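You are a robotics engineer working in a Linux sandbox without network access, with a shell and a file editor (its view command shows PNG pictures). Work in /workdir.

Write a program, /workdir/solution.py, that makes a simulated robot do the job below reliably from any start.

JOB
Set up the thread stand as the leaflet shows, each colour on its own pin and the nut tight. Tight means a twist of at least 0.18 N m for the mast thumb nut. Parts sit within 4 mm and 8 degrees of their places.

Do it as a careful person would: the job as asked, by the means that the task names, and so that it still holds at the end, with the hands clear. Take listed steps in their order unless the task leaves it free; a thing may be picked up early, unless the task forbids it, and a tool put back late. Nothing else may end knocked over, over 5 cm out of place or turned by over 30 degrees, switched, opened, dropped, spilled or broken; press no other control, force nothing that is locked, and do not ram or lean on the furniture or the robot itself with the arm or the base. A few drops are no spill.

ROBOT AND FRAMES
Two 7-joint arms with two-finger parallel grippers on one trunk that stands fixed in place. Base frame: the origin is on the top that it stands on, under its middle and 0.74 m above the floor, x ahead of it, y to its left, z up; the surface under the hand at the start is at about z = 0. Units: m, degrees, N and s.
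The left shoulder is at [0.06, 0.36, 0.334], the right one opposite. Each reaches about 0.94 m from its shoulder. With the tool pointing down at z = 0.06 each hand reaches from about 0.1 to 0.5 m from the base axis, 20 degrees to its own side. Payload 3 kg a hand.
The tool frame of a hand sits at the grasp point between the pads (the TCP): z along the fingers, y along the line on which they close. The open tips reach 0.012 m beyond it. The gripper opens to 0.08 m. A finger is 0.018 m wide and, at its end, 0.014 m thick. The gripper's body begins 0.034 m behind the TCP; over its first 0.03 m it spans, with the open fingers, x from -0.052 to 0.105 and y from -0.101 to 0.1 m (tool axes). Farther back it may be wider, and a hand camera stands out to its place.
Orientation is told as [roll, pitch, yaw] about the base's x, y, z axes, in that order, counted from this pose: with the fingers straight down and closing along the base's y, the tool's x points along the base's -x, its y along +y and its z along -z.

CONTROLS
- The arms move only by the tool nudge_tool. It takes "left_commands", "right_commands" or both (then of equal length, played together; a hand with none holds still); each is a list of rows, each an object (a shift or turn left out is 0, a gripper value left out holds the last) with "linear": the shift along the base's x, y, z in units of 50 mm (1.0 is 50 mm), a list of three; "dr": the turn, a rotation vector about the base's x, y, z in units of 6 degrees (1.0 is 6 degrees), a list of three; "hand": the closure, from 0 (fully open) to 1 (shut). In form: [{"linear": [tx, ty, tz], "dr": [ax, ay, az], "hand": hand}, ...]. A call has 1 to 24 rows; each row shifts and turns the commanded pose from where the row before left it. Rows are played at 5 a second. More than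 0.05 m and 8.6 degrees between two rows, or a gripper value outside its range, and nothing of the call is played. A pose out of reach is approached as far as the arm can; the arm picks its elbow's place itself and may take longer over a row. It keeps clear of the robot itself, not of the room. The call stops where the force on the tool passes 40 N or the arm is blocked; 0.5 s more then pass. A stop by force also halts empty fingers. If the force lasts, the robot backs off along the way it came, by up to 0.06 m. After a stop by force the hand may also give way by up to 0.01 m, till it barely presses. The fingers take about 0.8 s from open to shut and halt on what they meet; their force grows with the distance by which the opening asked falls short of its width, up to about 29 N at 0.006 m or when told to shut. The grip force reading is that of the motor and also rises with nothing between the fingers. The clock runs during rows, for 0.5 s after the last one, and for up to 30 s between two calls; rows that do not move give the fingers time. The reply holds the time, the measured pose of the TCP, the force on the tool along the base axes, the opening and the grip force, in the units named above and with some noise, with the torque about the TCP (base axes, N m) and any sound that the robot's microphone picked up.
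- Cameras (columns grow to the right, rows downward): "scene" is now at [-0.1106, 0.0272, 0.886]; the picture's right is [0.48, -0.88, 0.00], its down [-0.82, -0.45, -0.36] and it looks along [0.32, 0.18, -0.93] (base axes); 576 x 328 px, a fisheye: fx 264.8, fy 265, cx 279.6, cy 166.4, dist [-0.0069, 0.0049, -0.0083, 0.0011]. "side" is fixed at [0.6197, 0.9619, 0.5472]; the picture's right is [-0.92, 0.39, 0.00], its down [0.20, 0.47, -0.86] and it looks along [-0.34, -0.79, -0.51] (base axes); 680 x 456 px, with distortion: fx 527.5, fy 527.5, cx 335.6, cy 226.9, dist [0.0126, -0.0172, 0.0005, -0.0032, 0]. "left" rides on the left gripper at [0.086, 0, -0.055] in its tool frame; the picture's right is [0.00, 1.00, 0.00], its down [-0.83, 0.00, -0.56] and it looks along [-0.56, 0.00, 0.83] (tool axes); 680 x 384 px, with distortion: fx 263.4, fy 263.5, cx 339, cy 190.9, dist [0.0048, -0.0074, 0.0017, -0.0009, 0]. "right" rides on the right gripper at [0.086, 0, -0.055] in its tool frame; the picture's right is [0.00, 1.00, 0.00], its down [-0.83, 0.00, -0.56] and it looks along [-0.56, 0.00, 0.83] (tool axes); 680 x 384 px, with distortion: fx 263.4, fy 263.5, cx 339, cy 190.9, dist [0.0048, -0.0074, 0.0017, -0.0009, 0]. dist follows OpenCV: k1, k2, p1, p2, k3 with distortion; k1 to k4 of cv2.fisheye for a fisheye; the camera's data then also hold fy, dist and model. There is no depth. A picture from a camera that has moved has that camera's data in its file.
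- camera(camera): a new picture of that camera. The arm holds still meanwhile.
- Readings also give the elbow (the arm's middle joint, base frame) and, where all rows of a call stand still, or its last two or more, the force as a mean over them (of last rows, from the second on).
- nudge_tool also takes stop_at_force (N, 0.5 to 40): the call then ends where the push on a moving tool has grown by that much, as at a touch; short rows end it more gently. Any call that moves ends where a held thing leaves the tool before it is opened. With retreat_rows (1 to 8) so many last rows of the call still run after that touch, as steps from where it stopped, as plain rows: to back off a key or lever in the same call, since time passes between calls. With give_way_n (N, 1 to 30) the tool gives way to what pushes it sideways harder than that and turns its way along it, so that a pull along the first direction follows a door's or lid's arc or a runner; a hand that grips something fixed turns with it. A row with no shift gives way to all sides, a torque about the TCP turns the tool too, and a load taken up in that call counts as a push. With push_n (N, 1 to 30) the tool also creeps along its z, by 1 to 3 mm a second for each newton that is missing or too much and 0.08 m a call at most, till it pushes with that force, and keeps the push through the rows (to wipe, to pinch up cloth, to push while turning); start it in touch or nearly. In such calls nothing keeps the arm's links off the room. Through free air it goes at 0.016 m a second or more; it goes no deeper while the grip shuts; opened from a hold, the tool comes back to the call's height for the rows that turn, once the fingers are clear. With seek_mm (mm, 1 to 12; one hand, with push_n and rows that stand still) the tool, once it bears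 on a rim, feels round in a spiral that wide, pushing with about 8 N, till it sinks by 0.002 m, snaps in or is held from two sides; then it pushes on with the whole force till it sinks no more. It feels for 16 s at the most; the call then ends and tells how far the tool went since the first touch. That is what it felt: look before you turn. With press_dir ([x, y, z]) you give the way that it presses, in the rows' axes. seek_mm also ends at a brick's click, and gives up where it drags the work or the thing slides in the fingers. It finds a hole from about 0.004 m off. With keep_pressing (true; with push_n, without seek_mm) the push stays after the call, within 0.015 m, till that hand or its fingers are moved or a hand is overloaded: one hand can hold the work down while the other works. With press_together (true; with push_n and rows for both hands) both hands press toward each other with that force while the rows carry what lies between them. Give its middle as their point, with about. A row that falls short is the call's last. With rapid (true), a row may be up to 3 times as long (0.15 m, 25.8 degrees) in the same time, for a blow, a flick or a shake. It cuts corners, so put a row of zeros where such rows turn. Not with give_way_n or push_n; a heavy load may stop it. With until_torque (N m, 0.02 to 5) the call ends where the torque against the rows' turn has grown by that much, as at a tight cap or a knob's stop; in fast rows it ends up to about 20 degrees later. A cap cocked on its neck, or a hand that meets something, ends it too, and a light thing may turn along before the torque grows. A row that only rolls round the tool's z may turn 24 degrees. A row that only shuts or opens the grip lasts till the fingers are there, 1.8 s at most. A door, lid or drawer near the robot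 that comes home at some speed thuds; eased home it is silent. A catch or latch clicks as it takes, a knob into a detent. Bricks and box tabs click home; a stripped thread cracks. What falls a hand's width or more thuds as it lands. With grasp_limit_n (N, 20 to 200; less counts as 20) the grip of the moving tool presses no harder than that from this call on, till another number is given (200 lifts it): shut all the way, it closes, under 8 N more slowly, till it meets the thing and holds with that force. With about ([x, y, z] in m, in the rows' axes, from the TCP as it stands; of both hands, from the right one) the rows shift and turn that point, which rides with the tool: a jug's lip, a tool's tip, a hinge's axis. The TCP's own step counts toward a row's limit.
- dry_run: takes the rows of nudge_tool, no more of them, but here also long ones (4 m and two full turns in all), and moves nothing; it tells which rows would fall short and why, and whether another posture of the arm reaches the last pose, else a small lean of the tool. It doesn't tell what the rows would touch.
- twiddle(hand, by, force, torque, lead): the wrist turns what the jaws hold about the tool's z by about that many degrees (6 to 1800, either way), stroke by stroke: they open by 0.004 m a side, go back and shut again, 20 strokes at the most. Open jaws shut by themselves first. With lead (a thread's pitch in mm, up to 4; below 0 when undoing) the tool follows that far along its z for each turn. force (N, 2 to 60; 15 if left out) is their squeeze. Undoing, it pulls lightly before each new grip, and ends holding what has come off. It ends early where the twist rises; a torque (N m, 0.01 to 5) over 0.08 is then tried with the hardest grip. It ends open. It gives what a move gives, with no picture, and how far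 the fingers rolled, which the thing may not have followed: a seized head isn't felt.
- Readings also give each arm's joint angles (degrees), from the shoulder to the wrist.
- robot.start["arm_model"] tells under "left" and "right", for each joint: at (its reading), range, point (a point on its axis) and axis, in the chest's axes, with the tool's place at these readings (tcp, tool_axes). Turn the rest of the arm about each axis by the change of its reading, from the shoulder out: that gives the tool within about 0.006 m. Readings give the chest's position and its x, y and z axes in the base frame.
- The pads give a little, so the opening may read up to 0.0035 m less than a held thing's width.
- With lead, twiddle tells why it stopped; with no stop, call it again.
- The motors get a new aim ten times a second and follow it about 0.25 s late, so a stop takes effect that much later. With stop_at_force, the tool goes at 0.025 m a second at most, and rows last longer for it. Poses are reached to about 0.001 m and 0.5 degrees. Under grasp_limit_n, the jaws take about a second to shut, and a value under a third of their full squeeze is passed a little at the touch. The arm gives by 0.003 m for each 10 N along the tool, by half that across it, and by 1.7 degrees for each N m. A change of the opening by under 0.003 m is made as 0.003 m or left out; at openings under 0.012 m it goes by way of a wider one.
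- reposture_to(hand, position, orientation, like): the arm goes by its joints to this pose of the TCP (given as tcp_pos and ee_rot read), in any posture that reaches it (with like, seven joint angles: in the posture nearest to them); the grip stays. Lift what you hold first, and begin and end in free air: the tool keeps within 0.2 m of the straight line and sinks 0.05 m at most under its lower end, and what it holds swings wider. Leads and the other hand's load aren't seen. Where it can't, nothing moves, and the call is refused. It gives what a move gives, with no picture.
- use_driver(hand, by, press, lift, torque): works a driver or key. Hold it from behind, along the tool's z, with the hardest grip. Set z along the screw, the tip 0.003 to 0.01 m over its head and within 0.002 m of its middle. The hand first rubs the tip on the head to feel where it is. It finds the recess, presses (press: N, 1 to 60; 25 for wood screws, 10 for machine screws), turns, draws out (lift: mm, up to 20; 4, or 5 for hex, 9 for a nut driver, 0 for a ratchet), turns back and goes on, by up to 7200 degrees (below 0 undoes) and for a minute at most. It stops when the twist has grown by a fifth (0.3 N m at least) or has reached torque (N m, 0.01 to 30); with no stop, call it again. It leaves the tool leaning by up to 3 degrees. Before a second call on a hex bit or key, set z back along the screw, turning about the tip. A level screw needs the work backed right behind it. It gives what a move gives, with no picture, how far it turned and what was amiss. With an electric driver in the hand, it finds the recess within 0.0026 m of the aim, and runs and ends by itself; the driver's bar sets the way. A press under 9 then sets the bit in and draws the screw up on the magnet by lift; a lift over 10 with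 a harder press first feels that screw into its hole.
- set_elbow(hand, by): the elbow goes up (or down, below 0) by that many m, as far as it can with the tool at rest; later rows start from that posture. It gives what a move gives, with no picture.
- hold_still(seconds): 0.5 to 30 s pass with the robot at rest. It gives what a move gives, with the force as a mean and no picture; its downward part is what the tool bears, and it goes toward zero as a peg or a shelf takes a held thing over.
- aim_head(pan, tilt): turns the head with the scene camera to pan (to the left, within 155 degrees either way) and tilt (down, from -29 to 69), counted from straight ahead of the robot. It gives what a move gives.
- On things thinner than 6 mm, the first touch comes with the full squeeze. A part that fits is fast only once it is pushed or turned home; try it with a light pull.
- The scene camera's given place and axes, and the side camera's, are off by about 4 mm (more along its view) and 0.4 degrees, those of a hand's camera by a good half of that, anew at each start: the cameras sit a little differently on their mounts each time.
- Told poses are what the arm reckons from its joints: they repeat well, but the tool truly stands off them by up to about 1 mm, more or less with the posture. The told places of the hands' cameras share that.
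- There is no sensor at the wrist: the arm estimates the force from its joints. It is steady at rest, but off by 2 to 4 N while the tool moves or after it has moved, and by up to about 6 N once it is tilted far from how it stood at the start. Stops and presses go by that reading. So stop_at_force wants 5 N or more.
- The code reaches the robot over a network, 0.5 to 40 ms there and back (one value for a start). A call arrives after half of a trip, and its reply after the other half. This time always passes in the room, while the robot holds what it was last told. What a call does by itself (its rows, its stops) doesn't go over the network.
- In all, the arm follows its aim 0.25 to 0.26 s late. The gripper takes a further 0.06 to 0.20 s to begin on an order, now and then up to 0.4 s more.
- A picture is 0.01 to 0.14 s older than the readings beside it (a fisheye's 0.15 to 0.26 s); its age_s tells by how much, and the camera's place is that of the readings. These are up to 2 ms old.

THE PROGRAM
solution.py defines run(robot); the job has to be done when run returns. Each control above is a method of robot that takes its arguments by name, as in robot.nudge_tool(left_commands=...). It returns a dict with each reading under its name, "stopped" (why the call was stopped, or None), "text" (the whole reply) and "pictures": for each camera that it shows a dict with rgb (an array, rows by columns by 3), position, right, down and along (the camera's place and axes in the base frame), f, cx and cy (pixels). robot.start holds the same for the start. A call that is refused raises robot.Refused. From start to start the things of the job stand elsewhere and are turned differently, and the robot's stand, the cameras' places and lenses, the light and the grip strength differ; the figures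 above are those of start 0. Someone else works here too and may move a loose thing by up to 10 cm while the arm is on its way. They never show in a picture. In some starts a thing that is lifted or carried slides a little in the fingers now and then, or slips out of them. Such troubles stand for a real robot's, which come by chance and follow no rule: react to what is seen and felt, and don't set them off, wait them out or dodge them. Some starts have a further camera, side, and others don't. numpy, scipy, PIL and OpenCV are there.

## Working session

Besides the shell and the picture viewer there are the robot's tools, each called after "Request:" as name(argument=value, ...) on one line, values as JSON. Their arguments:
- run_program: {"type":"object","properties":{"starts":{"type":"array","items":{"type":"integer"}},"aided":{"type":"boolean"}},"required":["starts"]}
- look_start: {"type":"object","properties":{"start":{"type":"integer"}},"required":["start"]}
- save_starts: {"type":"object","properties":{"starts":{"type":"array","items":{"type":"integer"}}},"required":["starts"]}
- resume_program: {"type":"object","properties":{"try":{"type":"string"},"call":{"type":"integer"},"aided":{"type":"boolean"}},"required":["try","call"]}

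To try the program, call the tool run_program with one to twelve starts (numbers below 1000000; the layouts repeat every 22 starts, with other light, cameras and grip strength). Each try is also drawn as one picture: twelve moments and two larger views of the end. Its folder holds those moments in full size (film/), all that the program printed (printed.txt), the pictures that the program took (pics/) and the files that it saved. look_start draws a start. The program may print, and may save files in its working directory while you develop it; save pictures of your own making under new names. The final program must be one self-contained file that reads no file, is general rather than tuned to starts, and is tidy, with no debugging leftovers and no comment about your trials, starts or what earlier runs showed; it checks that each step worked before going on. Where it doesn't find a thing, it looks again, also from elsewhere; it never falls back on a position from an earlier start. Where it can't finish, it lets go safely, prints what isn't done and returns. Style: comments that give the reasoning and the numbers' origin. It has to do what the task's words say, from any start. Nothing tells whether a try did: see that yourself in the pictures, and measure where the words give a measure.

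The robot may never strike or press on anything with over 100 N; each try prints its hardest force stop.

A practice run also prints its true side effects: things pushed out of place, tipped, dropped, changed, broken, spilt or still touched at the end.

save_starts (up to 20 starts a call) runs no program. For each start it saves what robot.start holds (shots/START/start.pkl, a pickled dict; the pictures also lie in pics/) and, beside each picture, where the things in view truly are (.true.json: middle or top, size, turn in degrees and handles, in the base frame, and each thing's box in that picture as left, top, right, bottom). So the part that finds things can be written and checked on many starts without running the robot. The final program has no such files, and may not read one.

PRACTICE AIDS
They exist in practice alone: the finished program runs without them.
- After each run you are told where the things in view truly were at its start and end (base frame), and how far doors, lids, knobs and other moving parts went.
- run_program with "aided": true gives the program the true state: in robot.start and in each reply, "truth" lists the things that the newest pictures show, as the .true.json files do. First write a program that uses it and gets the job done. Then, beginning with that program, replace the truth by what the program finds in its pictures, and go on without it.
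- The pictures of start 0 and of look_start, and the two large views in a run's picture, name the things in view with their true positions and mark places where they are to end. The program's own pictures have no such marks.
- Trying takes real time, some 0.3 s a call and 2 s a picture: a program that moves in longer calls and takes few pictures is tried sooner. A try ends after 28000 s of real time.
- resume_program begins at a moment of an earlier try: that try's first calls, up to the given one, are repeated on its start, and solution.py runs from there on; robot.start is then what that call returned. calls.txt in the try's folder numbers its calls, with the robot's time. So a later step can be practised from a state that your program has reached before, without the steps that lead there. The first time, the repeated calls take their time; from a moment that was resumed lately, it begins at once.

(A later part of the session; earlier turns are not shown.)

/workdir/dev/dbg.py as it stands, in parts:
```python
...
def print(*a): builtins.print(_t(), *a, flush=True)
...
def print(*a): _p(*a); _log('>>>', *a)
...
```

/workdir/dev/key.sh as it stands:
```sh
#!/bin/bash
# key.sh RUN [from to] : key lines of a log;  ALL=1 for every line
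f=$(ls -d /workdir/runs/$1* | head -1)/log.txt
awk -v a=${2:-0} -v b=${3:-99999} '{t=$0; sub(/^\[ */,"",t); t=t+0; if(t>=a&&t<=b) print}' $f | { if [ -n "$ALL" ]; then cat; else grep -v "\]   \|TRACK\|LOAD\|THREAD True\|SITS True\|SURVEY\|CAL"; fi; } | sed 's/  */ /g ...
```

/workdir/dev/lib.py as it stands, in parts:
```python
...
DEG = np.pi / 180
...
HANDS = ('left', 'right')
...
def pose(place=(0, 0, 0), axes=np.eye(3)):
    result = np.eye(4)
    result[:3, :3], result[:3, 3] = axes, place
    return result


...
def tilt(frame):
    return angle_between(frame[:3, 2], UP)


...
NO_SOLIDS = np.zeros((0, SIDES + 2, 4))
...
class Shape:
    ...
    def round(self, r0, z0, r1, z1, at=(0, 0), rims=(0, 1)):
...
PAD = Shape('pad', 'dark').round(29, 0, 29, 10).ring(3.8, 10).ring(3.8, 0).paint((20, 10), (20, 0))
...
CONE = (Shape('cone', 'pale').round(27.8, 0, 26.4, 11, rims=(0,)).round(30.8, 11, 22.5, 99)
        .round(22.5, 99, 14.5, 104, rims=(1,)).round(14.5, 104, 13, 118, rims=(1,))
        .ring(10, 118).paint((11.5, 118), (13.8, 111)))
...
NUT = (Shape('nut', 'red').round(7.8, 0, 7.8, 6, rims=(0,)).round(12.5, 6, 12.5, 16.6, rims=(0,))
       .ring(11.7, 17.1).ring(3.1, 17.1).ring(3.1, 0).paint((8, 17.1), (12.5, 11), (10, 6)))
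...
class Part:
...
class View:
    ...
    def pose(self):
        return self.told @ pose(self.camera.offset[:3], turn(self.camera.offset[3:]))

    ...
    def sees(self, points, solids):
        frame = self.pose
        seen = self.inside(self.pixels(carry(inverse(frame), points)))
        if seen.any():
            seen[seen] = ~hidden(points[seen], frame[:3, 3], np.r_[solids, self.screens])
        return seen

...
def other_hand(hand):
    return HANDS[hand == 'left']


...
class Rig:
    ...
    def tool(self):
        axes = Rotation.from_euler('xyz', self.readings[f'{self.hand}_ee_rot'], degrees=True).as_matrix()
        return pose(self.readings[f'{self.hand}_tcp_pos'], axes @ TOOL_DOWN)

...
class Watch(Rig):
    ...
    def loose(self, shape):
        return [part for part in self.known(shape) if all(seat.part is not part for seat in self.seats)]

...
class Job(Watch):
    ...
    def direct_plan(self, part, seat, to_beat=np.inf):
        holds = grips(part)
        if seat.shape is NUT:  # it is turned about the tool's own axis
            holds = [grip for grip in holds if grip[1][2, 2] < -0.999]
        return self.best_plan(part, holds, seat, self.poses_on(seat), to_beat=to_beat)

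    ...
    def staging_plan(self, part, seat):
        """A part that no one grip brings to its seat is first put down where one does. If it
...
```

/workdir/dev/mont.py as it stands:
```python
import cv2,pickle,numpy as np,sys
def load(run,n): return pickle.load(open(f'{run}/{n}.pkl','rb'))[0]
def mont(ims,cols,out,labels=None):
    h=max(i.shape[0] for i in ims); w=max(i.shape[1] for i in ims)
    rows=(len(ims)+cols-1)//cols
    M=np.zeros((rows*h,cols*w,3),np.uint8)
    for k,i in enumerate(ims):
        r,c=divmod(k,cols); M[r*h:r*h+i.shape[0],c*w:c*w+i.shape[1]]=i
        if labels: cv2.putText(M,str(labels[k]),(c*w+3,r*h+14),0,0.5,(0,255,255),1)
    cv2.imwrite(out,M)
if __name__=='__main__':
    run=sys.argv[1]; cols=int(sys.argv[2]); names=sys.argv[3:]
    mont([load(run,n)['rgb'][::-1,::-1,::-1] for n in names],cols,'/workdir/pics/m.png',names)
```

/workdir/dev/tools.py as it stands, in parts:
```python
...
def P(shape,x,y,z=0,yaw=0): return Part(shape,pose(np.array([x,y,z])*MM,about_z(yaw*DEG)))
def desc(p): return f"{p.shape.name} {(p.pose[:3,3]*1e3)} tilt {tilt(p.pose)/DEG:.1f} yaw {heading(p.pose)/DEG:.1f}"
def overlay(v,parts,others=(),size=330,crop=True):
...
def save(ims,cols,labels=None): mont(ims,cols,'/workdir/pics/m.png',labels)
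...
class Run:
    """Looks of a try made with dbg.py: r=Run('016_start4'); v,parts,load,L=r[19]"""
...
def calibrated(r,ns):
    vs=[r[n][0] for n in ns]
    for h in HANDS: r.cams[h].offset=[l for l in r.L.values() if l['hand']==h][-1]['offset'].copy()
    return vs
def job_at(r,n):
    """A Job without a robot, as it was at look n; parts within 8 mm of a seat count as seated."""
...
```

```bash
cd /workdir/dev; ALL=1 W=230 ./key.sh 031_start82 390 406; grep -n "stopped in\|stopped (" ../runs/031_start82/log.txt | sed 's/  */ /g' | cut -c1-200 | sed -n 4,12p; grep -h "gap [0-9]\.[0-9] .*seconds=1.2\|left the tool" ../runs/03[01]*/log.txt | sed 's/  */ /g' | cut -c1-170 | head -30
```

```text
[ 390.9 198 c216 p55] repos r 1.1s [295. -93.8 176.1] [ 0. -13.2 -174.2] F[ -0.6 -1.1 -13.8] gap 10.5 dq [ 19. -10. -4. 11. -9. -2. -19.] err 0.8 rooms [164. 277. 326. 52.] 
[ 392.2 198 c217 p55] repos r 1.3s [ 200.8 -101.5 166.4] [ 0. -10.9 -133.4] F[ -1.4 -0.3 -14.1] gap 10.5 dq [ 19. -10. -4. 11. -10. -3. -18.] err 1.0 rooms [102. 253. 317. 52.] 
[ 392.2 198 c218 p56] look 56
[ 396.1 198 c219 p56] nudge r 3.9s [ 200.7 -100.9 97. ] [ 1.6 -10.1 -133.2] F[ 0.2 -0.8 -14.1] gap 6.9 stop_at_force=7 stopped in row 4 (right hand): the force on the tool changed by as muc
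[ 397.8 198 c220 p56] hold_ r 1.7s [ 200.5 -101. 97.3] [ 1.6 -10. -133.3] F[ 1.1 -0.4 -11.8] gap 6.9 seconds=1.2 
[ 399.1 198 c221 p56] nudge r 1.3s [ 201.1 -100.9 94.3] [ 1.5 -9.8 -133.2] F[ -0.6 0.7 -13.1] gap 6.9 stop_at_force=7 stopped in row 4 (right hand): the force on the tool changed by as muc
[ 400.9 198 c222 p56] hold_ r 1.8s [ 201.2 -101.4 94.7] [ 1.3 -9.7 -133.4] F[ -0.9 2.1 -10.8] gap 6.7 seconds=1.2 
[ 402.6 198 c223 p56] nudge r 1.7s [ 201.1 -101.3 94.8] [ 1.6 -9.7 -133.4] F[-0.4 -1.1 -0.6] gap 21.8 
[ 404.7 198 c224 p56] nudge r 2.1s [ 200.6 -101.8 123.5] [ 1.2 -9.5 -133.4] F[-0.6 -0.1 -0.8] gap 21.8 stop_at_force=7 
[ 404.7 205 c224 p56] PLAN left pad [ 201. -102.9 1. ] tilt 0.0 yaw 0.1 s0.33 -> pad for green cost 3.6
259:[ 377.1 196 c206 p53] nudge r 0.9s [414.3 -91.5 75.1] [ -0.2 -20.4 139.2] F[-2.5 -0.5 -1.5] gap 5.9 stop_at_force=7 stopped in row 1 (right hand): the force on the tool changed by as muc
277:[ 396.1 198 c219 p56] nudge r 3.9s [ 200.7 -100.9 97. ] [ 1.6 -10.1 -133.2] F[ 0.2 -0.8 -14.1] gap 6.9 stop_at_force=7 stopped in row 4 (right hand): the force on the tool changed by as muc
279:[ 399.1 198 c221 p56] nudge r 1.3s [ 201.1 -100.9 94.3] [ 1.5 -9.8 -133.2] F[ -0.6 0.7 -13.1] gap 6.9 stop_at_force=7 stopped in row 4 (right hand): the force on the tool changed by as muc
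299:[ 442.2 213 c237 p58] nudge l 5.7s [ 155.6 -200.1 55.9] [ 0.4 -10.5 -110. ] F[-1.3 0.3 -0.5] gap 69.1 stop_at_force=7 stopped in row 13 (left hand): the force on the tool changed by as muc
306:[ 460.0 221 c242 p59] nudge l 5.6s [ 155. -198.6 54.4] [ -0.1 -20. -89.9] F[-0.5 0.6 1.8] gap 69.1 stop_at_force=7 stopped in row 13 (left hand): the force on the tool changed by as muc
312:[ 477.2 230 c246 p60] nudge l 5.8s [ 156.1 -199.3 55.9] [ 0.3 -10.3 -110. ] F[-0.4 -0.2 2.2] gap 69.1 stop_at_force=7 stopped in row 13 (left hand): the force on the tool changed by as muc
387:[ 623.7 288 c306 p70] nudge r 5.4s [204.9 -92.1 55. ] [ -0.1 16.2 110.1] F[-0.7 -1.2 0.2] gap 69.1 stop_at_force=7 stopped in row 12 (right hand): the force on the tool passed its limit
399:[ 651.2 297 c316 p71] nudge l 5.7s [206. -94.2 55.5] [ 0.1 13.4 120.1] F[ 0.3 -1.1 0.9] gap 69.1 stop_at_force=7 stopped in row 13 (left hand): the force on the tool changed by as muc
405:[ 667.2 305 c320 p72] nudge l 5.3s [204.7 -94.6 55.7] [ -0.2 0.8 130.3] F[-1.2 0.9 0.3] gap 69.1 stop_at_force=7 stopped in row 13 (left hand): the force on the tool changed by as muc
[ 132.5 47 c70 p18] nudge r 1.6s [252.1 -11.9 57.5] [-0.1 -0.1 70.1] F[-0.8 -1.2 -1.2] gap 18.9 stop_at_force=20 stopped in row 2 (right hand): the held thing left the to
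[ 134.2 47 c71 p18] hold_ r 1.7s [252.1 -11.8 57.2] [-0.1 0. 70.1] F[-0.8 -1. -1. ] gap 0.0 seconds=1.2 
[ 741.2 122 c375 p78] nudge r 1.3s [157.4 184.4 242.7] [ -0.3 -0.3 100.4] F[-1.3 0.3 0. ] gap 14.5 stopped in row 4 (right hand): the held thing left the tool; the comma 
[ 742.9 122 c376 p78] hold_ r 1.7s [157.4 184.4 242.7] [ -0.3 -0.3 100.4] F[-1.2 0.5 0.1] gap 0.0 seconds=1.2 
[ 782.1 127 c399 p82] nudge r 1.5s [159.3 186.3 144.8] [ 0. -0.5 110.3] F[-1.1 2.9 0.3] gap 0.0 stop_at_force=20 stopped in row 2 (right hand): the held thing left the to
[ 783.8 127 c400 p82] hold_ r 1.7s [159.3 186.2 144.7] [ 0. -0.5 110.3] F[-1. 3. 0.3] gap 0.0 seconds=1.2 
[ 747.7 121 c380 p78] nudge r 3.1s [262.3 220.4 161.1] [-0.1 0.1 30.1] F[ 0.8 -0.7 -0.7] gap 7.3 stop_at_force=20 stopped in row 3 (right hand): the held thing left the t
[ 749.4 121 c381 p78] hold_ r 1.7s [262.3 220.4 161.1] [-0.2 0.1 30.1] F[ 0.3 -0.6 0.4] gap 0.0 seconds=1.2 
[1024.8 171 c517 p102] repos r 1.1s [ 415.5 -276.7 186.4] [ -8.5 49.1 131.6] F[0.6 0.5 0.1] gap 0.0 dq [ 6. -4. -15. 5. -44. -23. -4.] err 37.1 rooms [ 4. 376. 428. 52.] 
[1026.5 171 c518 p102] hold_ r 1.7s [ 415.5 -276.6 186.4] [ -8.5 49.1 131.6] F[0.6 0.7 0.1] gap 0.0 seconds=1.2 
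[ 590.0 98 c314 p69] hold_ r 1.7s [ 376.8 -154.8 205.7] [ 0.2 -0.4 44.2] F[ 0. 0.1 -1.9] gap 9.9 seconds=1.2 
[ 385.9 71 c204 p44] nudge r 1.9s [420.3 -9.7 83.6] [ 0. -0.4 70. ] F[-0.2 -0.4 -1.9] gap 11.7 stop_at_force=20 stopped in row 2 (right hand): the held thing left the too
[ 387.6 71 c205 p44] hold_ r 1.7s [420.3 -9.6 83.6] [ 0. -0.4 70. ] F[-0.1 -0.4 -2.1] gap 0.0 seconds=1.2 
[ 840.1 125 c445 p89] nudge r 2.2s [304.4 324. 146.8] [ -0.2 -10. 110.6] F[ 0.6 -1.1 -1.7] gap 13.1 stop_at_force=20 stopped in row 3 (right hand): the held thing left th
[ 841.8 125 c446 p89] hold_ r 1.7s [304.5 323.9 146.7] [ -0.1 -10. 110.6] F[ 0.5 -1. -1.5] gap 0.0 seconds=1.2 
[ 371.8 196 c202 p53] nudge r 1.7s [414.5 -92.1 75.3] [ -0.2 -20.4 139.2] F[-1.1 -0.6 -0.8] gap 7.6 stop_at_force=7 stopped in row 7 (right hand): the held thing left the
[ 373.5 196 c203 p53] hold_ r 1.7s [414.5 -92.1 75.2] [ -0.2 -20.4 139.2] F[-0.6 -1.4 -0.6] gap 5.9 seconds=1.2 
[ 376.2 196 c205 p53] hold_ r 1.7s [414.5 -92.1 75.2] [ -0.2 -20.4 139.1] F[-1.2 -0.8 -0.3] gap 5.9 seconds=1.2 
[ 378.9 196 c207 p53] hold_ r 1.8s [414.3 -91.5 75.1] [ -0.2 -20.4 139.2] F[-2.9 0.1 -1.4] gap 5.9 seconds=1.2 
[ 397.8 198 c220 p56] hold_ r 1.7s [ 200.5 -101. 97.3] [ 1.6 -10. -133.3] F[ 1.1 -0.4 -11.8] gap 6.9 seconds=1.2 
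[ 400.9 198 c222 p56] hold_ r 1.8s [ 201.2 -101.4 94.7] [ 1.3 -9.7 -133.4] F[ -0.9 2.1 -10.8] gap 6.7 seconds=1.2 
[ 674.5 119 c346 p75] nudge l 2.5s [438.1 294.7 152.3] [ 0.4 -0.1 -49.8] F[ 1.7 -1.3 -0.5] gap 21.3 stop_at_force=20 stopped in row 2 (left hand): the held thing left the
[ 676.2 119 c347 p75] hold_ l 1.7s [438. 294.7 152.3] [ 0.4 -0.1 -49.8] F[ 1.6 -1.3 -0.6] gap 0.0 seconds=1.2 
[ 458.5 84 c244 p54] nudge r 4.4s [424.2 -75.8 146. ] [ 0. -9.8 0. ] F[ 0.6 -0.4 -1. ] gap 0.0 stop_at_force=20 stopped in row 4 (right hand): the held thing left the too
[ 460.2 84 c245 p54] hold_ r 1.7s [424.2 -76. 146. ] [ 0. -9.8 0. ] F[ 0.5 -0.6 -1.1] gap 0.0 seconds=1.2 
[ 815.3 142 c421 p84] repos r 1.4s [418.8 74.3 301.2] [ 0.4 1.5 87.9] F[-0.5 -0.1 0.3] gap 5.3 dq [ -3. -17. -25. 8. 11. 8. -17.] err 8.7 rooms [285. 87. 128. 52.] stoppe
[ 817.0 142 c422 p84] hold_ r 1.7s [416.7 76.3 299.9] [ 0.3 1.6 88.2] F[ 1. -0.8 0.7] gap 0.0 seconds=1.2 
```

```bash
cd /workdir/dev; grep "SURVEY nut\|SURVEY mast" ../runs/031_start83/log.txt | sed 's/  */ /g' | cut -c1-220; ./key.sh 031_start83 900 1140; grep "SURVEY\|CAL\|MAST" ../runs/031_start84/log.txt | sed 's/  */ /g' | cut -c1-200; ./key.sh 031_start84 0 480
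```

```text
[ 102.8 42 c77 p22] SURVEY mast [ 482.7 -244.5 8.8] tilt 0.0 yaw -0.0 s0.70 
[ 102.8 42 c77 p22] SURVEY nut [ 523.9 -265.6 16.7] tilt 101.2 yaw 157.8 s0.55 
[ 923.6 133 c487 p99] TOOK guide arm [322.6 421.8 150.1] tilt 0.0 yaw 0.1 s0.80 gap 19.7 lean 20
[ 944.3 138 c502 p102] PLAN right nut [ 523.9 -265.6 16.7] tilt 101.2 yaw 157.8 s0.55 -> STAGE cost 9.4
[ 959.4 138 c510 p103] >>> Once more: things have changed round a nut.
[ 959.4 143 c510 p103] PLAN right nut [ 521.3 -270.4 19. ] tilt 104.8 yaw 167.8 s0.48 -> STAGE cost 5.2
[ 969.2 143 c513 p104] >>> Once more: things have changed round a nut.
[ 969.2 178 c513 p104] PLAN right nut [ 522.4 -267.3 15.5] tilt 101.7 yaw 158.5 s0.43 -> STAGE cost 11.1
[1000.8 178 c515 p105] >>> Once more: things have changed round a nut.
[1000.8 183 c515 p105] PLAN right nut [ 523.2 -265.4 19.4] tilt 106.6 yaw 155.1 s0.52 -> STAGE cost 8.6
[1010.8 183 c519 p106] >>> Once more: things have changed round a nut.
[1010.8 188 c519 p106] PLAN right nut [ 522.8 -266.2 18. ] tilt 101.5 yaw 156.9 s0.42 -> STAGE cost 9.8
[1016.1 188 c521 p107] >>> Once more: things have changed round a nut.
[1016.1 194 c521 p107] PLAN right nut [ 522.3 -270. 22.9] tilt 97.0 yaw 156.2 s0.41 -> STAGE cost 4.7
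[1027.9 194 c525 p108] >>> Once more: things have changed round a nut.
[1027.9 202 c525 p108] PLAN right nut [ 522.5 -267.8 14.1] tilt 86.4 yaw 21.7 s0.37 -> STAGE cost 7.7
[1036.9 202 c527 p109] >>> Once more: things have changed round a nut.
[1036.9 212 c527 p109] PLAN right nut [ 523.4 -267.3 14.2] tilt 82.5 yaw 0.8 s0.45 -> STAGE cost 6.9
[1048.0 212 c529 p110] >>> Once more: a nut is not where it was.
[1061.4 234 c539 p113] PLAN right nut [ 523.8 -268.4 8.1] tilt 57.5 yaw -10.4 s0.67 -> STAGE cost 7.8
[1102.1 235 c547 p115] TOOK nut [ 528.8 -269.4 148.7] tilt 55.0 yaw -10.5 s0.68 gap 17.0 lean 58
[1118.1 236 c555 p116] PLAN right nut [ 352.9 -167. 16.3] tilt 57.4 yaw 19.6 s0.68 -> STAGE cost 5.4
[1131.2 237 c561 p117] >>> Once more: things have changed round a nut.
[1131.2 237 c561 p117] >>> Stopping: the tries are used up.
[1136.5 237 c563 p117] >>> Not done: nut, tightening the nut.
[1136.5 237 c563 p117] >>> END
[ 59.9 4 c52 p16] CAL (array([-0. , -3.7, 0.8]), array([-1.5, 2. , 1. ])) (array([2.1, 1.4, 0.4]), array([-0.1, -3. , -0.3])) base [290.1 -46.9 0.4] tilt 0.1 yaw -2.4 s0.69 ERR [ 0.1 -0.9 0.4] tt 0 ty
[ 79.0 12 c60 p18] MAST [('mast [ 433. -344.5 8.8] tilt 0.0 yaw -0.0 s0.74', 'ERR [-0. 0.6 0.8] tt 0 ty -90.0')]
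[ 101.5 13 c77 p22] CAL (array([-0. , -3.3, 1. ]), array([-1.3, 1.9, 0.9])) (array([1. , 1.1, 0.7]), array([-0.5, -1.7, 0.1])) base [290.4 -46.9 0.4] tilt 0.1 yaw -2.4 s0.69 ERR [ 0.4 -0.9 0.4] tt 0 t
[ 160.4 163 c110 p34] SURVEY base [290.4 -46.9 0.4] tilt 0.1 yaw -2.4 s0.69 
[ 160.4 163 c110 p34] SURVEY mast [ 433. -344.5 8.8] tilt 0.0 yaw -0.0 s0.74 
[ 160.4 163 c110 p34] SURVEY cone [322.4 244.1 8.3] tilt 0.1 yaw 0.0 s0.86 [113.1 102. ]
[ 160.4 163 c110 p34] SURVEY cone [391.4 138.3 8.5] tilt 0.1 yaw 0.6 s0.85 [30.9 64.6]
[ 160.4 163 c110 p34] SURVEY cone [ 64.7 -222.2 41. ] tilt 99.9 yaw -179.6 s0.46 
[ 160.4 163 c110 p34] SURVEY holder [ 377.2 -294.4 8.9] tilt 0.1 yaw -0.2 s0.98 
[ 160.4 163 c110 p34] SURVEY holder [ 358. -200.1 9.3] tilt 0.1 yaw -0.1 s0.96 
[ 160.4 163 c110 p34] SURVEY holder [ 331.7 -398.6 8.2] tilt 0.1 yaw 0.2 s0.91 
[ 160.4 163 c110 p34] SURVEY holder [ 439.3 -400.6 8.4] tilt 0.0 yaw -0.1 s0.87 
[ 160.4 163 c110 p34] SURVEY guide arm [270.2 359.2 14.9] tilt 0.0 yaw -0.1 s0.89 
[ 160.4 163 c110 p34] SURVEY guide arm [270.1 309.2 14.6] tilt 0.0 yaw -0.2 s0.88 
[ 160.4 163 c110 p34] SURVEY pad [ 208.5 -217.4 8.3] tilt 0.0 yaw 0.0 s0.98 
[ 160.4 163 c110 p34] SURVEY pad [ 184.6 -384.4 8.2] tilt 0.0 yaw 0.0 s0.96 
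[ 160.4 163 c110 p34] SURVEY pad [ 290.4 -212.4 8.6] tilt 0.0 yaw 0.0 s0.96 
[ 160.4 163 c110 p34] SURVEY pad [ 85.7 116.3 11.5] tilt 22.9 yaw -1.8 s0.49 
[ 160.4 163 c110 p34] SURVEY nut [ 259.4 -379.4 8. ] tilt 0.0 yaw -0.0 s0.86 
[ 160.4 163 c110 p34] SURVEY spacer [ 295.6 -329.6 8. ] tilt 0.0 yaw -0.0 s0.91 
[ 160.4 163 c110 p34] SURVEY cone [ 86.8 117. 0.4] tilt 0.0 yaw -0.1 s0.92 [ 19.1 109.8]
[ 79.0 12 c60 p18] MAST [('mast [ 433. -344.5 8.8] tilt 0.0 yaw -0.0 s0.74', 'ERR [-0. 0.6 0.8] tt 0 ty -90.0')]
[ 160.4 163 c110 p34] >>> survey 18 parts
[ 160.4 172 c110 p34] PLAN left pad [ 290.4 -212.4 8.6] tilt 0.0 yaw 0.0 s0.96 -> pad for black cost 4.9
[ 197.4 172 c123 p36] TOOK pad [ 290.7 -212.6 146.2] tilt 0.0 yaw -0.0 s0.97 gap 48.5 lean 0
[ 219.8 180 c137 p39] PLAN left pad [ 208.5 -217.4 8.3] tilt 0.0 yaw 0.0 s0.98 -> pad for white cost 4.7
[ 247.6 181 c147 p41] TOOK pad [ 208.4 -217.4 145.2] tilt 0.0 yaw -0.0 s0.96 gap 48.7 lean 0
[ 271.3 490 c162 p44] >>> Once more: no way is found to take a pad.
[ 310.6 490 c169 p45] >>> A picture is left out: the right arm finds no way there
[ 310.6 490 c169 p45] >>> A picture is left out: the right arm finds no way there
[ 310.6 828 c169 p45] >>> Once more: no way is found to take a pad.
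[ 351.3 828 c178 p47] >>> A picture is left out: the left arm finds no way there
[ 351.3 1225 c178 p47] >>> Once more: no way is found to take a pad.
[ 387.0 1225 c182 p48] >>> A picture is left out: the right arm finds no way there
[ 387.0 1225 c182 p48] >>> A picture is left out: the right arm finds no way there
[ 387.0 1586 c182 p48] >>> Once more: no way is found to take a pad.
[ 420.7 1586 c186 p49] >>> A picture is left out: the left arm finds no way there
[ 420.7 1586 c186 p49] >>> A picture is left out: the left arm finds no way there
[ 420.7 1598 c186 p49] PLAN left pad [253.6 365.9 49.1] tilt 78.5 yaw 89.2 s0.90 -> pad for green cost 5.4
[ 438.8 1599 c190 p50] >>> Once more: a pad is not where it was.
[ 445.2 1599 c194 p51] >>> A picture is left out: the left arm finds no way there
[ 445.2 1599 c194 p51] >>> A picture is left out: the left arm finds no way there
[ 445.2 1611 c194 p51] PLAN left pad [281.8 374.1 51.7] tilt 87.5 yaw 87.5 s0.74 -> pad for green cost 4.5
[ 464.2 1611 c200 p53] >>> Once more: things have changed round a pad.
[ 464.2 1616 c200 p53] PLAN left pad [277.7 373. 56.4] tilt 89.4 yaw 77.2 s0.85 -> pad for green cost 5.9
[ 471.4 1616 c203 p54] >>> Once more: things have changed round a pad.
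[ 471.4 1621 c203 p54] PLAN left pad [275.4 373.2 73.8] tilt 89.7 yaw 62.2 s0.84 -> pad for green cost 7.7
[ 477.3 1621 c205 p55] >>> Once more: things have changed round a pad.
[ 477.3 1626 c205 p55] PLAN left pad [275.8 373.7 80.3] tilt 90.2 yaw -55.2 s0.86 -> pad for green cost 8.3
```

```bash
cd /workdir/dev; cat > /tmp/a.py <<'EOF'
from tools import *
r=Run('031_start83')
ims=[];lab=[]
for n in (103,104,106,108,111,112,113,114,116,117):
    v,parts,load,l=r[n];nut=[p for p in r[min(n+1,117)][1] if p.shape is NUT]
    if n<114: nut=[Part(NUT,r[114][1][-1].pose)] if r[114][1][-1].shape is NUT else nut
    ims.append(overlay(v,nut,size=260));lab.append(str(n))
    
save(ims,5,lab)
EOF
export OMP_NUM_THREADS=1; PYTHONPATH=$PYTHONPATH:. python3 /tmp/a.py
```

```text
(no output)
```

View /workdir/pics/m.png

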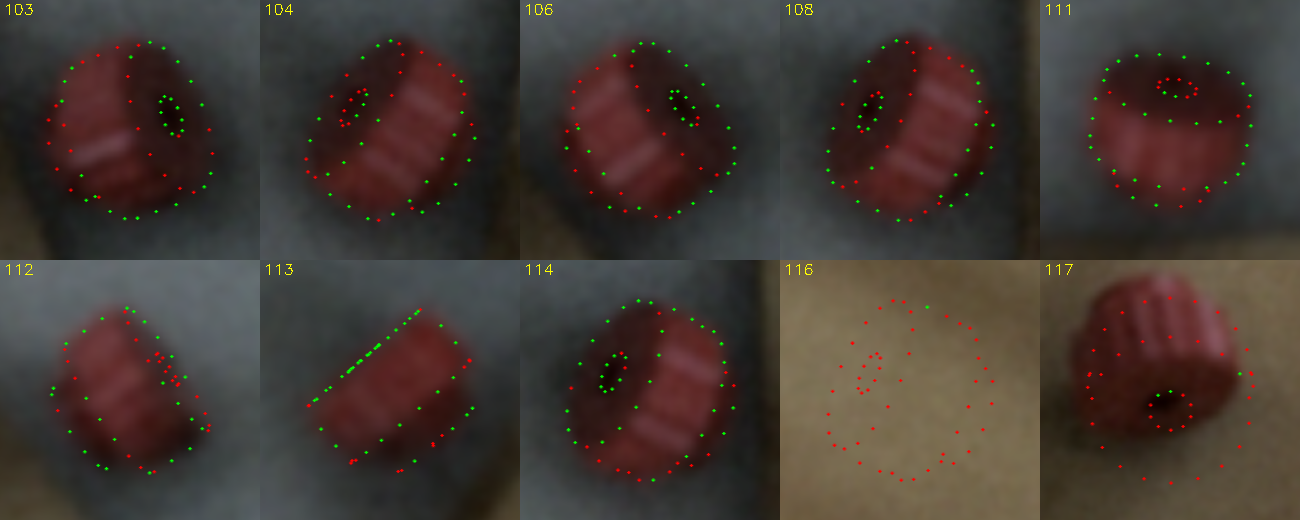

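```bash
cd /workdir/dev; grep -h "SURVEY nut\|PLAN.* nut" ../runs/030_start{72,91}/log.txt | sed 's/  */ /g' | cut -c1-120; cat > /tmp/a.py <<'EOF'
from tools import *
r=Run('031_start84')
parts=r[35][1]
ns=[n for n in range(1,35) if n<13 or n>22]
vs=calibrated(r,ns)
for n,v in zip(ns,vs): print(n,r.L[n]['hand'][0],(v.tool[:3,3]*1e3).round(),end=' | ')
sel=[p for p in parts if p.score<1 and p.pose[0,3]<.2]
pick=[v for n,v in zip(ns,vs) if any(v.sees(np.array([q]),NO_SOLIDS)[0] for q in ([.108,-.205,0],[.108,.222,.05]))]
print([v.n for v in pick])
save([overlay(v,sel,crop=False) for v in pick[:8]],2,[str(v.n) for v in pick[:8]])
EOF
export OMP_NUM_THREADS=1; PYTHONPATH=$PYTHONPATH:. python3 /tmp/a.py
```

```text
[ 75.7 32 c54 p16] SURVEY nut [ 542.2 -344.9 11.8] tilt 83.6 yaw 176.0 s0.81 
[ 935.2 135 c486 p97] PLAN right nut [ 542.2 -344.9 11.8] tilt 83.6 yaw 176.0 s0.81 -> STAGE cost 7.3
[ 995.9 137 c514 p100] PLAN right nut [ 352.6 -197.8 20.8] tilt 83.7 yaw 23.4 s0.46 -> STAGE cost 9.0
[1020.9 139 c530 p104] PLAN left nut [ 364.9 -190.4 21.1] tilt 89.1 yaw -153.2 s0.74 -> STAGE cost 15.9
[1071.8 140 c554 p107] PLAN right nut [ 421.4 -195.7 9. ] tilt 0.0 yaw 149.7 s0.70 -> nut cost 2.6
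[ 76.7 34 c53 p16] SURVEY nut [ 317.8 -435.2 12.1] tilt 86.5 yaw -96.3 s0.80 
[ 960.8 170 c502 p100] PLAN right nut [ 317.8 -435.2 12.1] tilt 86.5 yaw -96.3 s0.80 -> STAGE cost 20.0
[1040.1 178 c528 p105] PLAN right nut [ 452.9 -336.8 21. ] tilt 89.2 yaw -118.9 s0.77 -> STAGE cost 8.3
[1090.4 179 c549 p108] PLAN right nut [ 373.4 -250.4 21.4] tilt 88.9 yaw 47.4 s0.65 -> STAGE cost 9.5
[1102.5 180 c557 p109] PLAN right nut [ 375.2 -250.4 23.9] tilt 91.7 yaw -161.9 s0.86 -> STAGE cost 11.9
[1140.4 181 c573 p112] PLAN right nut [ 380. -246.1 9. ] tilt 0.0 yaw 150.0 s0.79 -> nut cost 2.6
1 l [288.  80. 298.] | 2 l [287. 300. 298.] | 3 l [288. 521. 297.] | 4 l [357. 520. 284.] | 5 l [356. 299. 285.] | 6 l [357.  80. 285.] | 7 r [ 288. -420.  298.] | 8 r [ 287. -220.  297.] | 9 r [287. -21. 297.] | 10 r [357. -21. 285.] | 11 r [ 356. -220.  285.] | 12 r [ 356. -420.  285.] | 23 l [254. 138. 298.] | 24 l [254. 358. 297.] | 25 l [253. 578. 298.] | 26 l [323. 578. 285.] | 27 l [323. 357. 285.] | 28 l [322. 137. 284.] | 29 r [ 254. -363.  298.] | 30 r [ 254. -162.  297.] | 31 r [254.  38. 297.] | 32 r [323.  37. 285.] | 33 r [ 322. -162.  285.] | 34 r [ 323. -363.  285.] | [1, 2, 3, 7, 8, 9, 23, 24, 25, 29, 30, 31]
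```

View /workdir/pics/m.png

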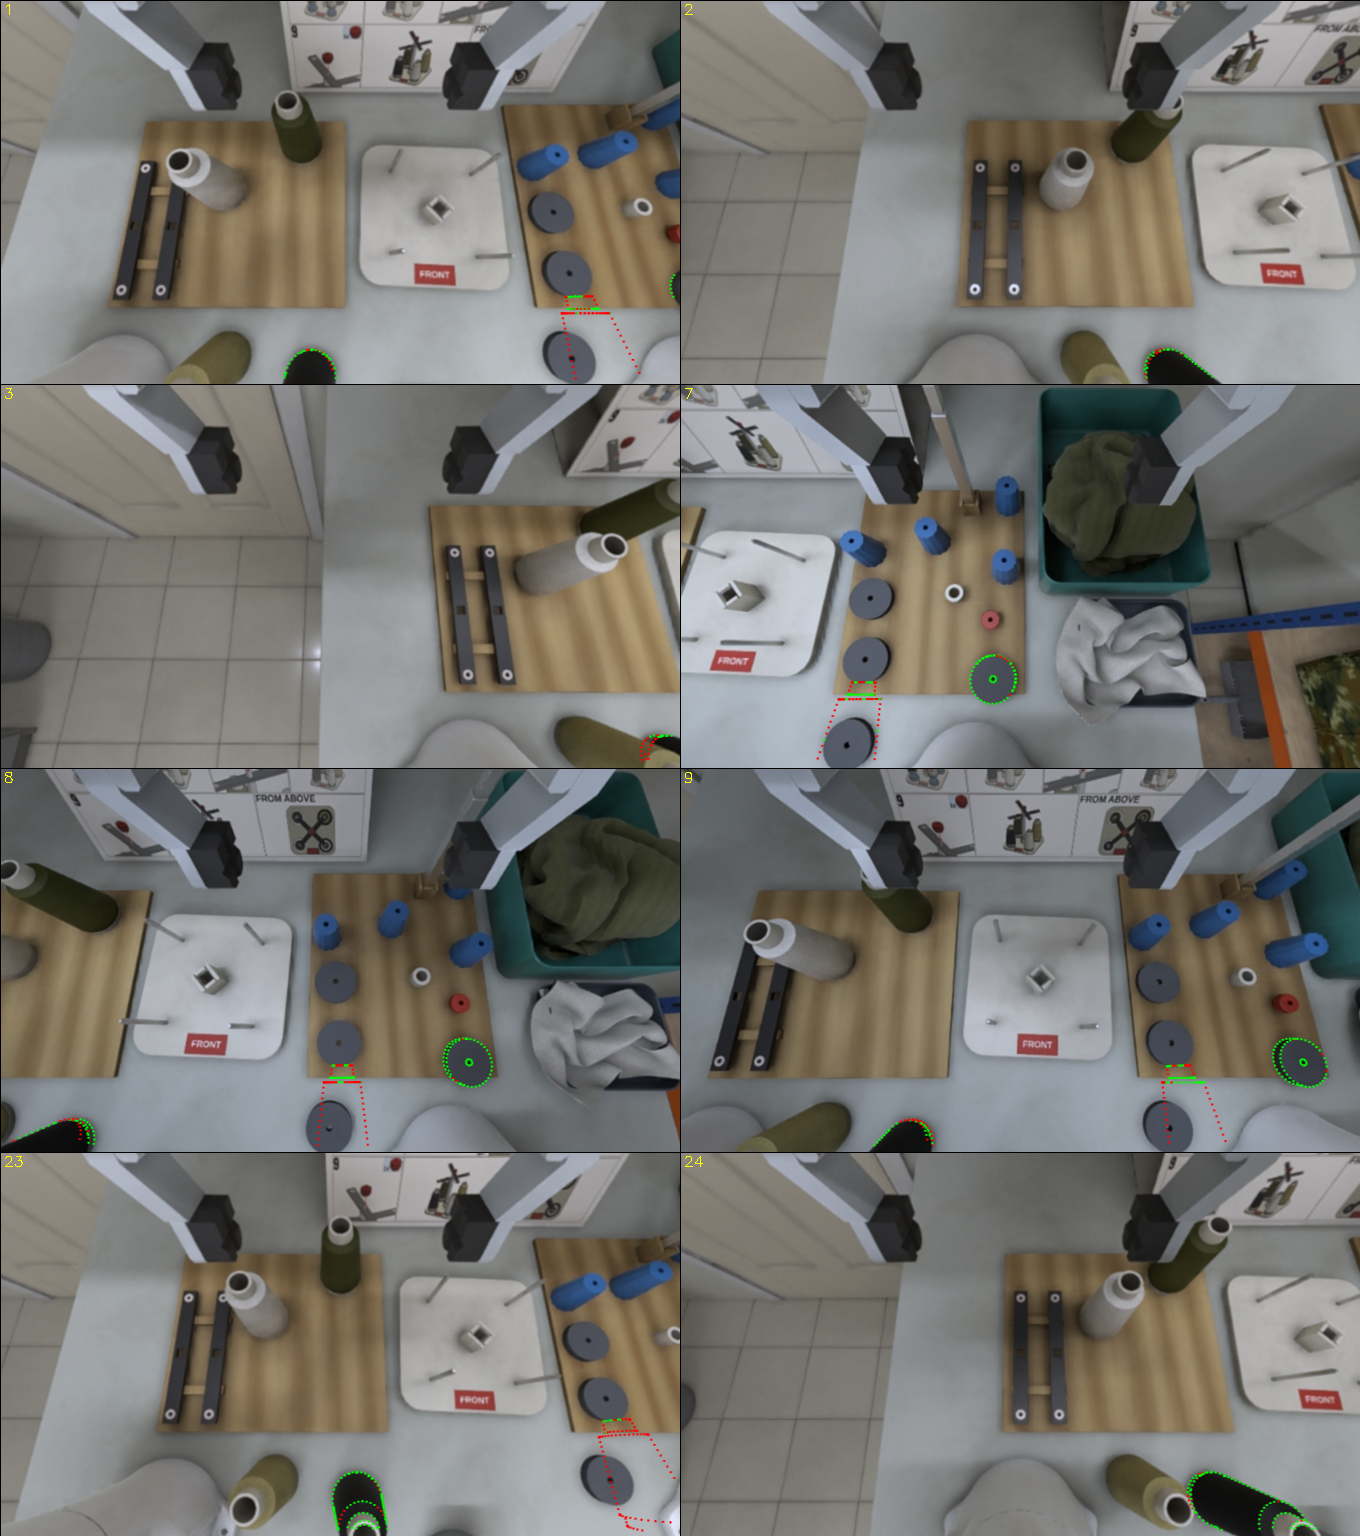

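```bash
cd /workdir/dev; grep "SURVEY" ../runs/03[01]*/log.txt | grep "s0\.[0-5]\|s0\.6[0-4]" | sed 's/  */ /g; s/..\/runs\///; s/log.txt.*SURVEY//' | cut -c1-110; cat > /tmp/a.py <<'EOF'
from tools import *
r=Run('031_start84')
j=job_at(r,44);j.hand='left';j.tried=Counter();j.parked={}
j.readings={h+'_joint angles':None for h in HANDS}
import pickle
f=open(r.dir+'/postures.pkl','rb');P_=[]
try:
    while True: P_.append(pickle.load(f))
except EOFError: pass
h,q,o,_,_=P_[118];print(h);j.parked={h:q,other_hand(h):o}
h2=[p for p in P_[:118] if p[0]=='right'][-1];j.parked['left']=h2[2]
j.posture=lambda hand:j.parked[hand]
j.world.parts=[p for p in j.world.parts if not (tilt(p.pose)>15*DEG)]
j.world.parts+=[P(PAD,108,-205,.5),P(CONE,108,222,.5)]
seat=[s for s in j.seats if not s.part][0];print(seat.name)
for p in j.loose(PAD):
  for b in (0,.004,.008,.012):
    j.world.brush=b;t=time.process_time();pl=j.direct_plan(p,seat);print(desc(p),b,pl and (pl.hand,round(pl.cost,1)),f'{time.process_time()-t:.0f}s',flush=True)
    if pl: break
    t=time.process_time();pl=j.staging_plan(p,seat);print('  staging',pl and (pl.hand,round(pl.cost,1)),f'{time.process_time()-t:.0f}s',flush=True)
    if pl: break
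dump_=pickle.dump
EOF
export OMP_NUM_THREADS=1; PYTHONPATH=$PYTHONPATH:. python3 /tmp/a.py
```

```text
030_start72/ mast [ 483.2 -294.4 8.3] tilt 0.1 yaw -0.0 s0.58 
030_start73/ mast [222.1 517.8 6.4] tilt 0.2 yaw -0.0 s0.48 
030_start73/ guide arm [310. 209. 13.4] tilt 1.6 yaw -0.0 s0.60 
030_start73/ spacer [ 212.7 -473.9 17.4] tilt 92.4 yaw -179.8 s0.63 
030_start74/ mast [ 483.9 -443.9 8.5] tilt 0.1 yaw 0.0 s0.51 
030_start75/ mast [ 481.8 -143.5 10.3] tilt 0.1 yaw 0.0 s0.60 
030_start76/ mast [ 488.6 -341.7 9.3] tilt 0.0 yaw -0.0 s0.52 
030_start77/ mast [ 486. -292.8 10.4] tilt 0.1 yaw 0.0 s0.55 
030_start78/ mast [ 485.1 -246.9 7.6] tilt 0.0 yaw -0.0 s0.58 
030_start91/ mast [ 483.9 -346.3 8.9] tilt 0.0 yaw 0.0 s0.61 
031_start83/ nut [ 523.9 -265.6 16.7] tilt 101.2 yaw 157.8 s0.55 
031_start84/ cone [ 64.7 -222.2 41. ] tilt 99.9 yaw -179.6 s0.46 
031_start84/ pad [ 85.7 116.3 11.5] tilt 22.9 yaw -1.8 s0.49 
left
pad for green
pad [ 184.6 -384.4    8.2] tilt 0.0 yaw 0.0 0 None 3s
  staging None 76s
pad [ 184.6 -384.4    8.2] tilt 0.0 yaw 0.0 0.004 None 3s
  staging None 76s
pad [ 184.6 -384.4    8.2] tilt 0.0 yaw 0.0 0.008 None 3s
  staging None 77s
pad [ 184.6 -384.4    8.2] tilt 0.0 yaw 0.0 0.012 None 3s
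  staging None 76s
pad [ 108.  -205.     0.5] tilt 0.0 yaw 0.0 0 ('left', np.float64(7.1)) 3s
```

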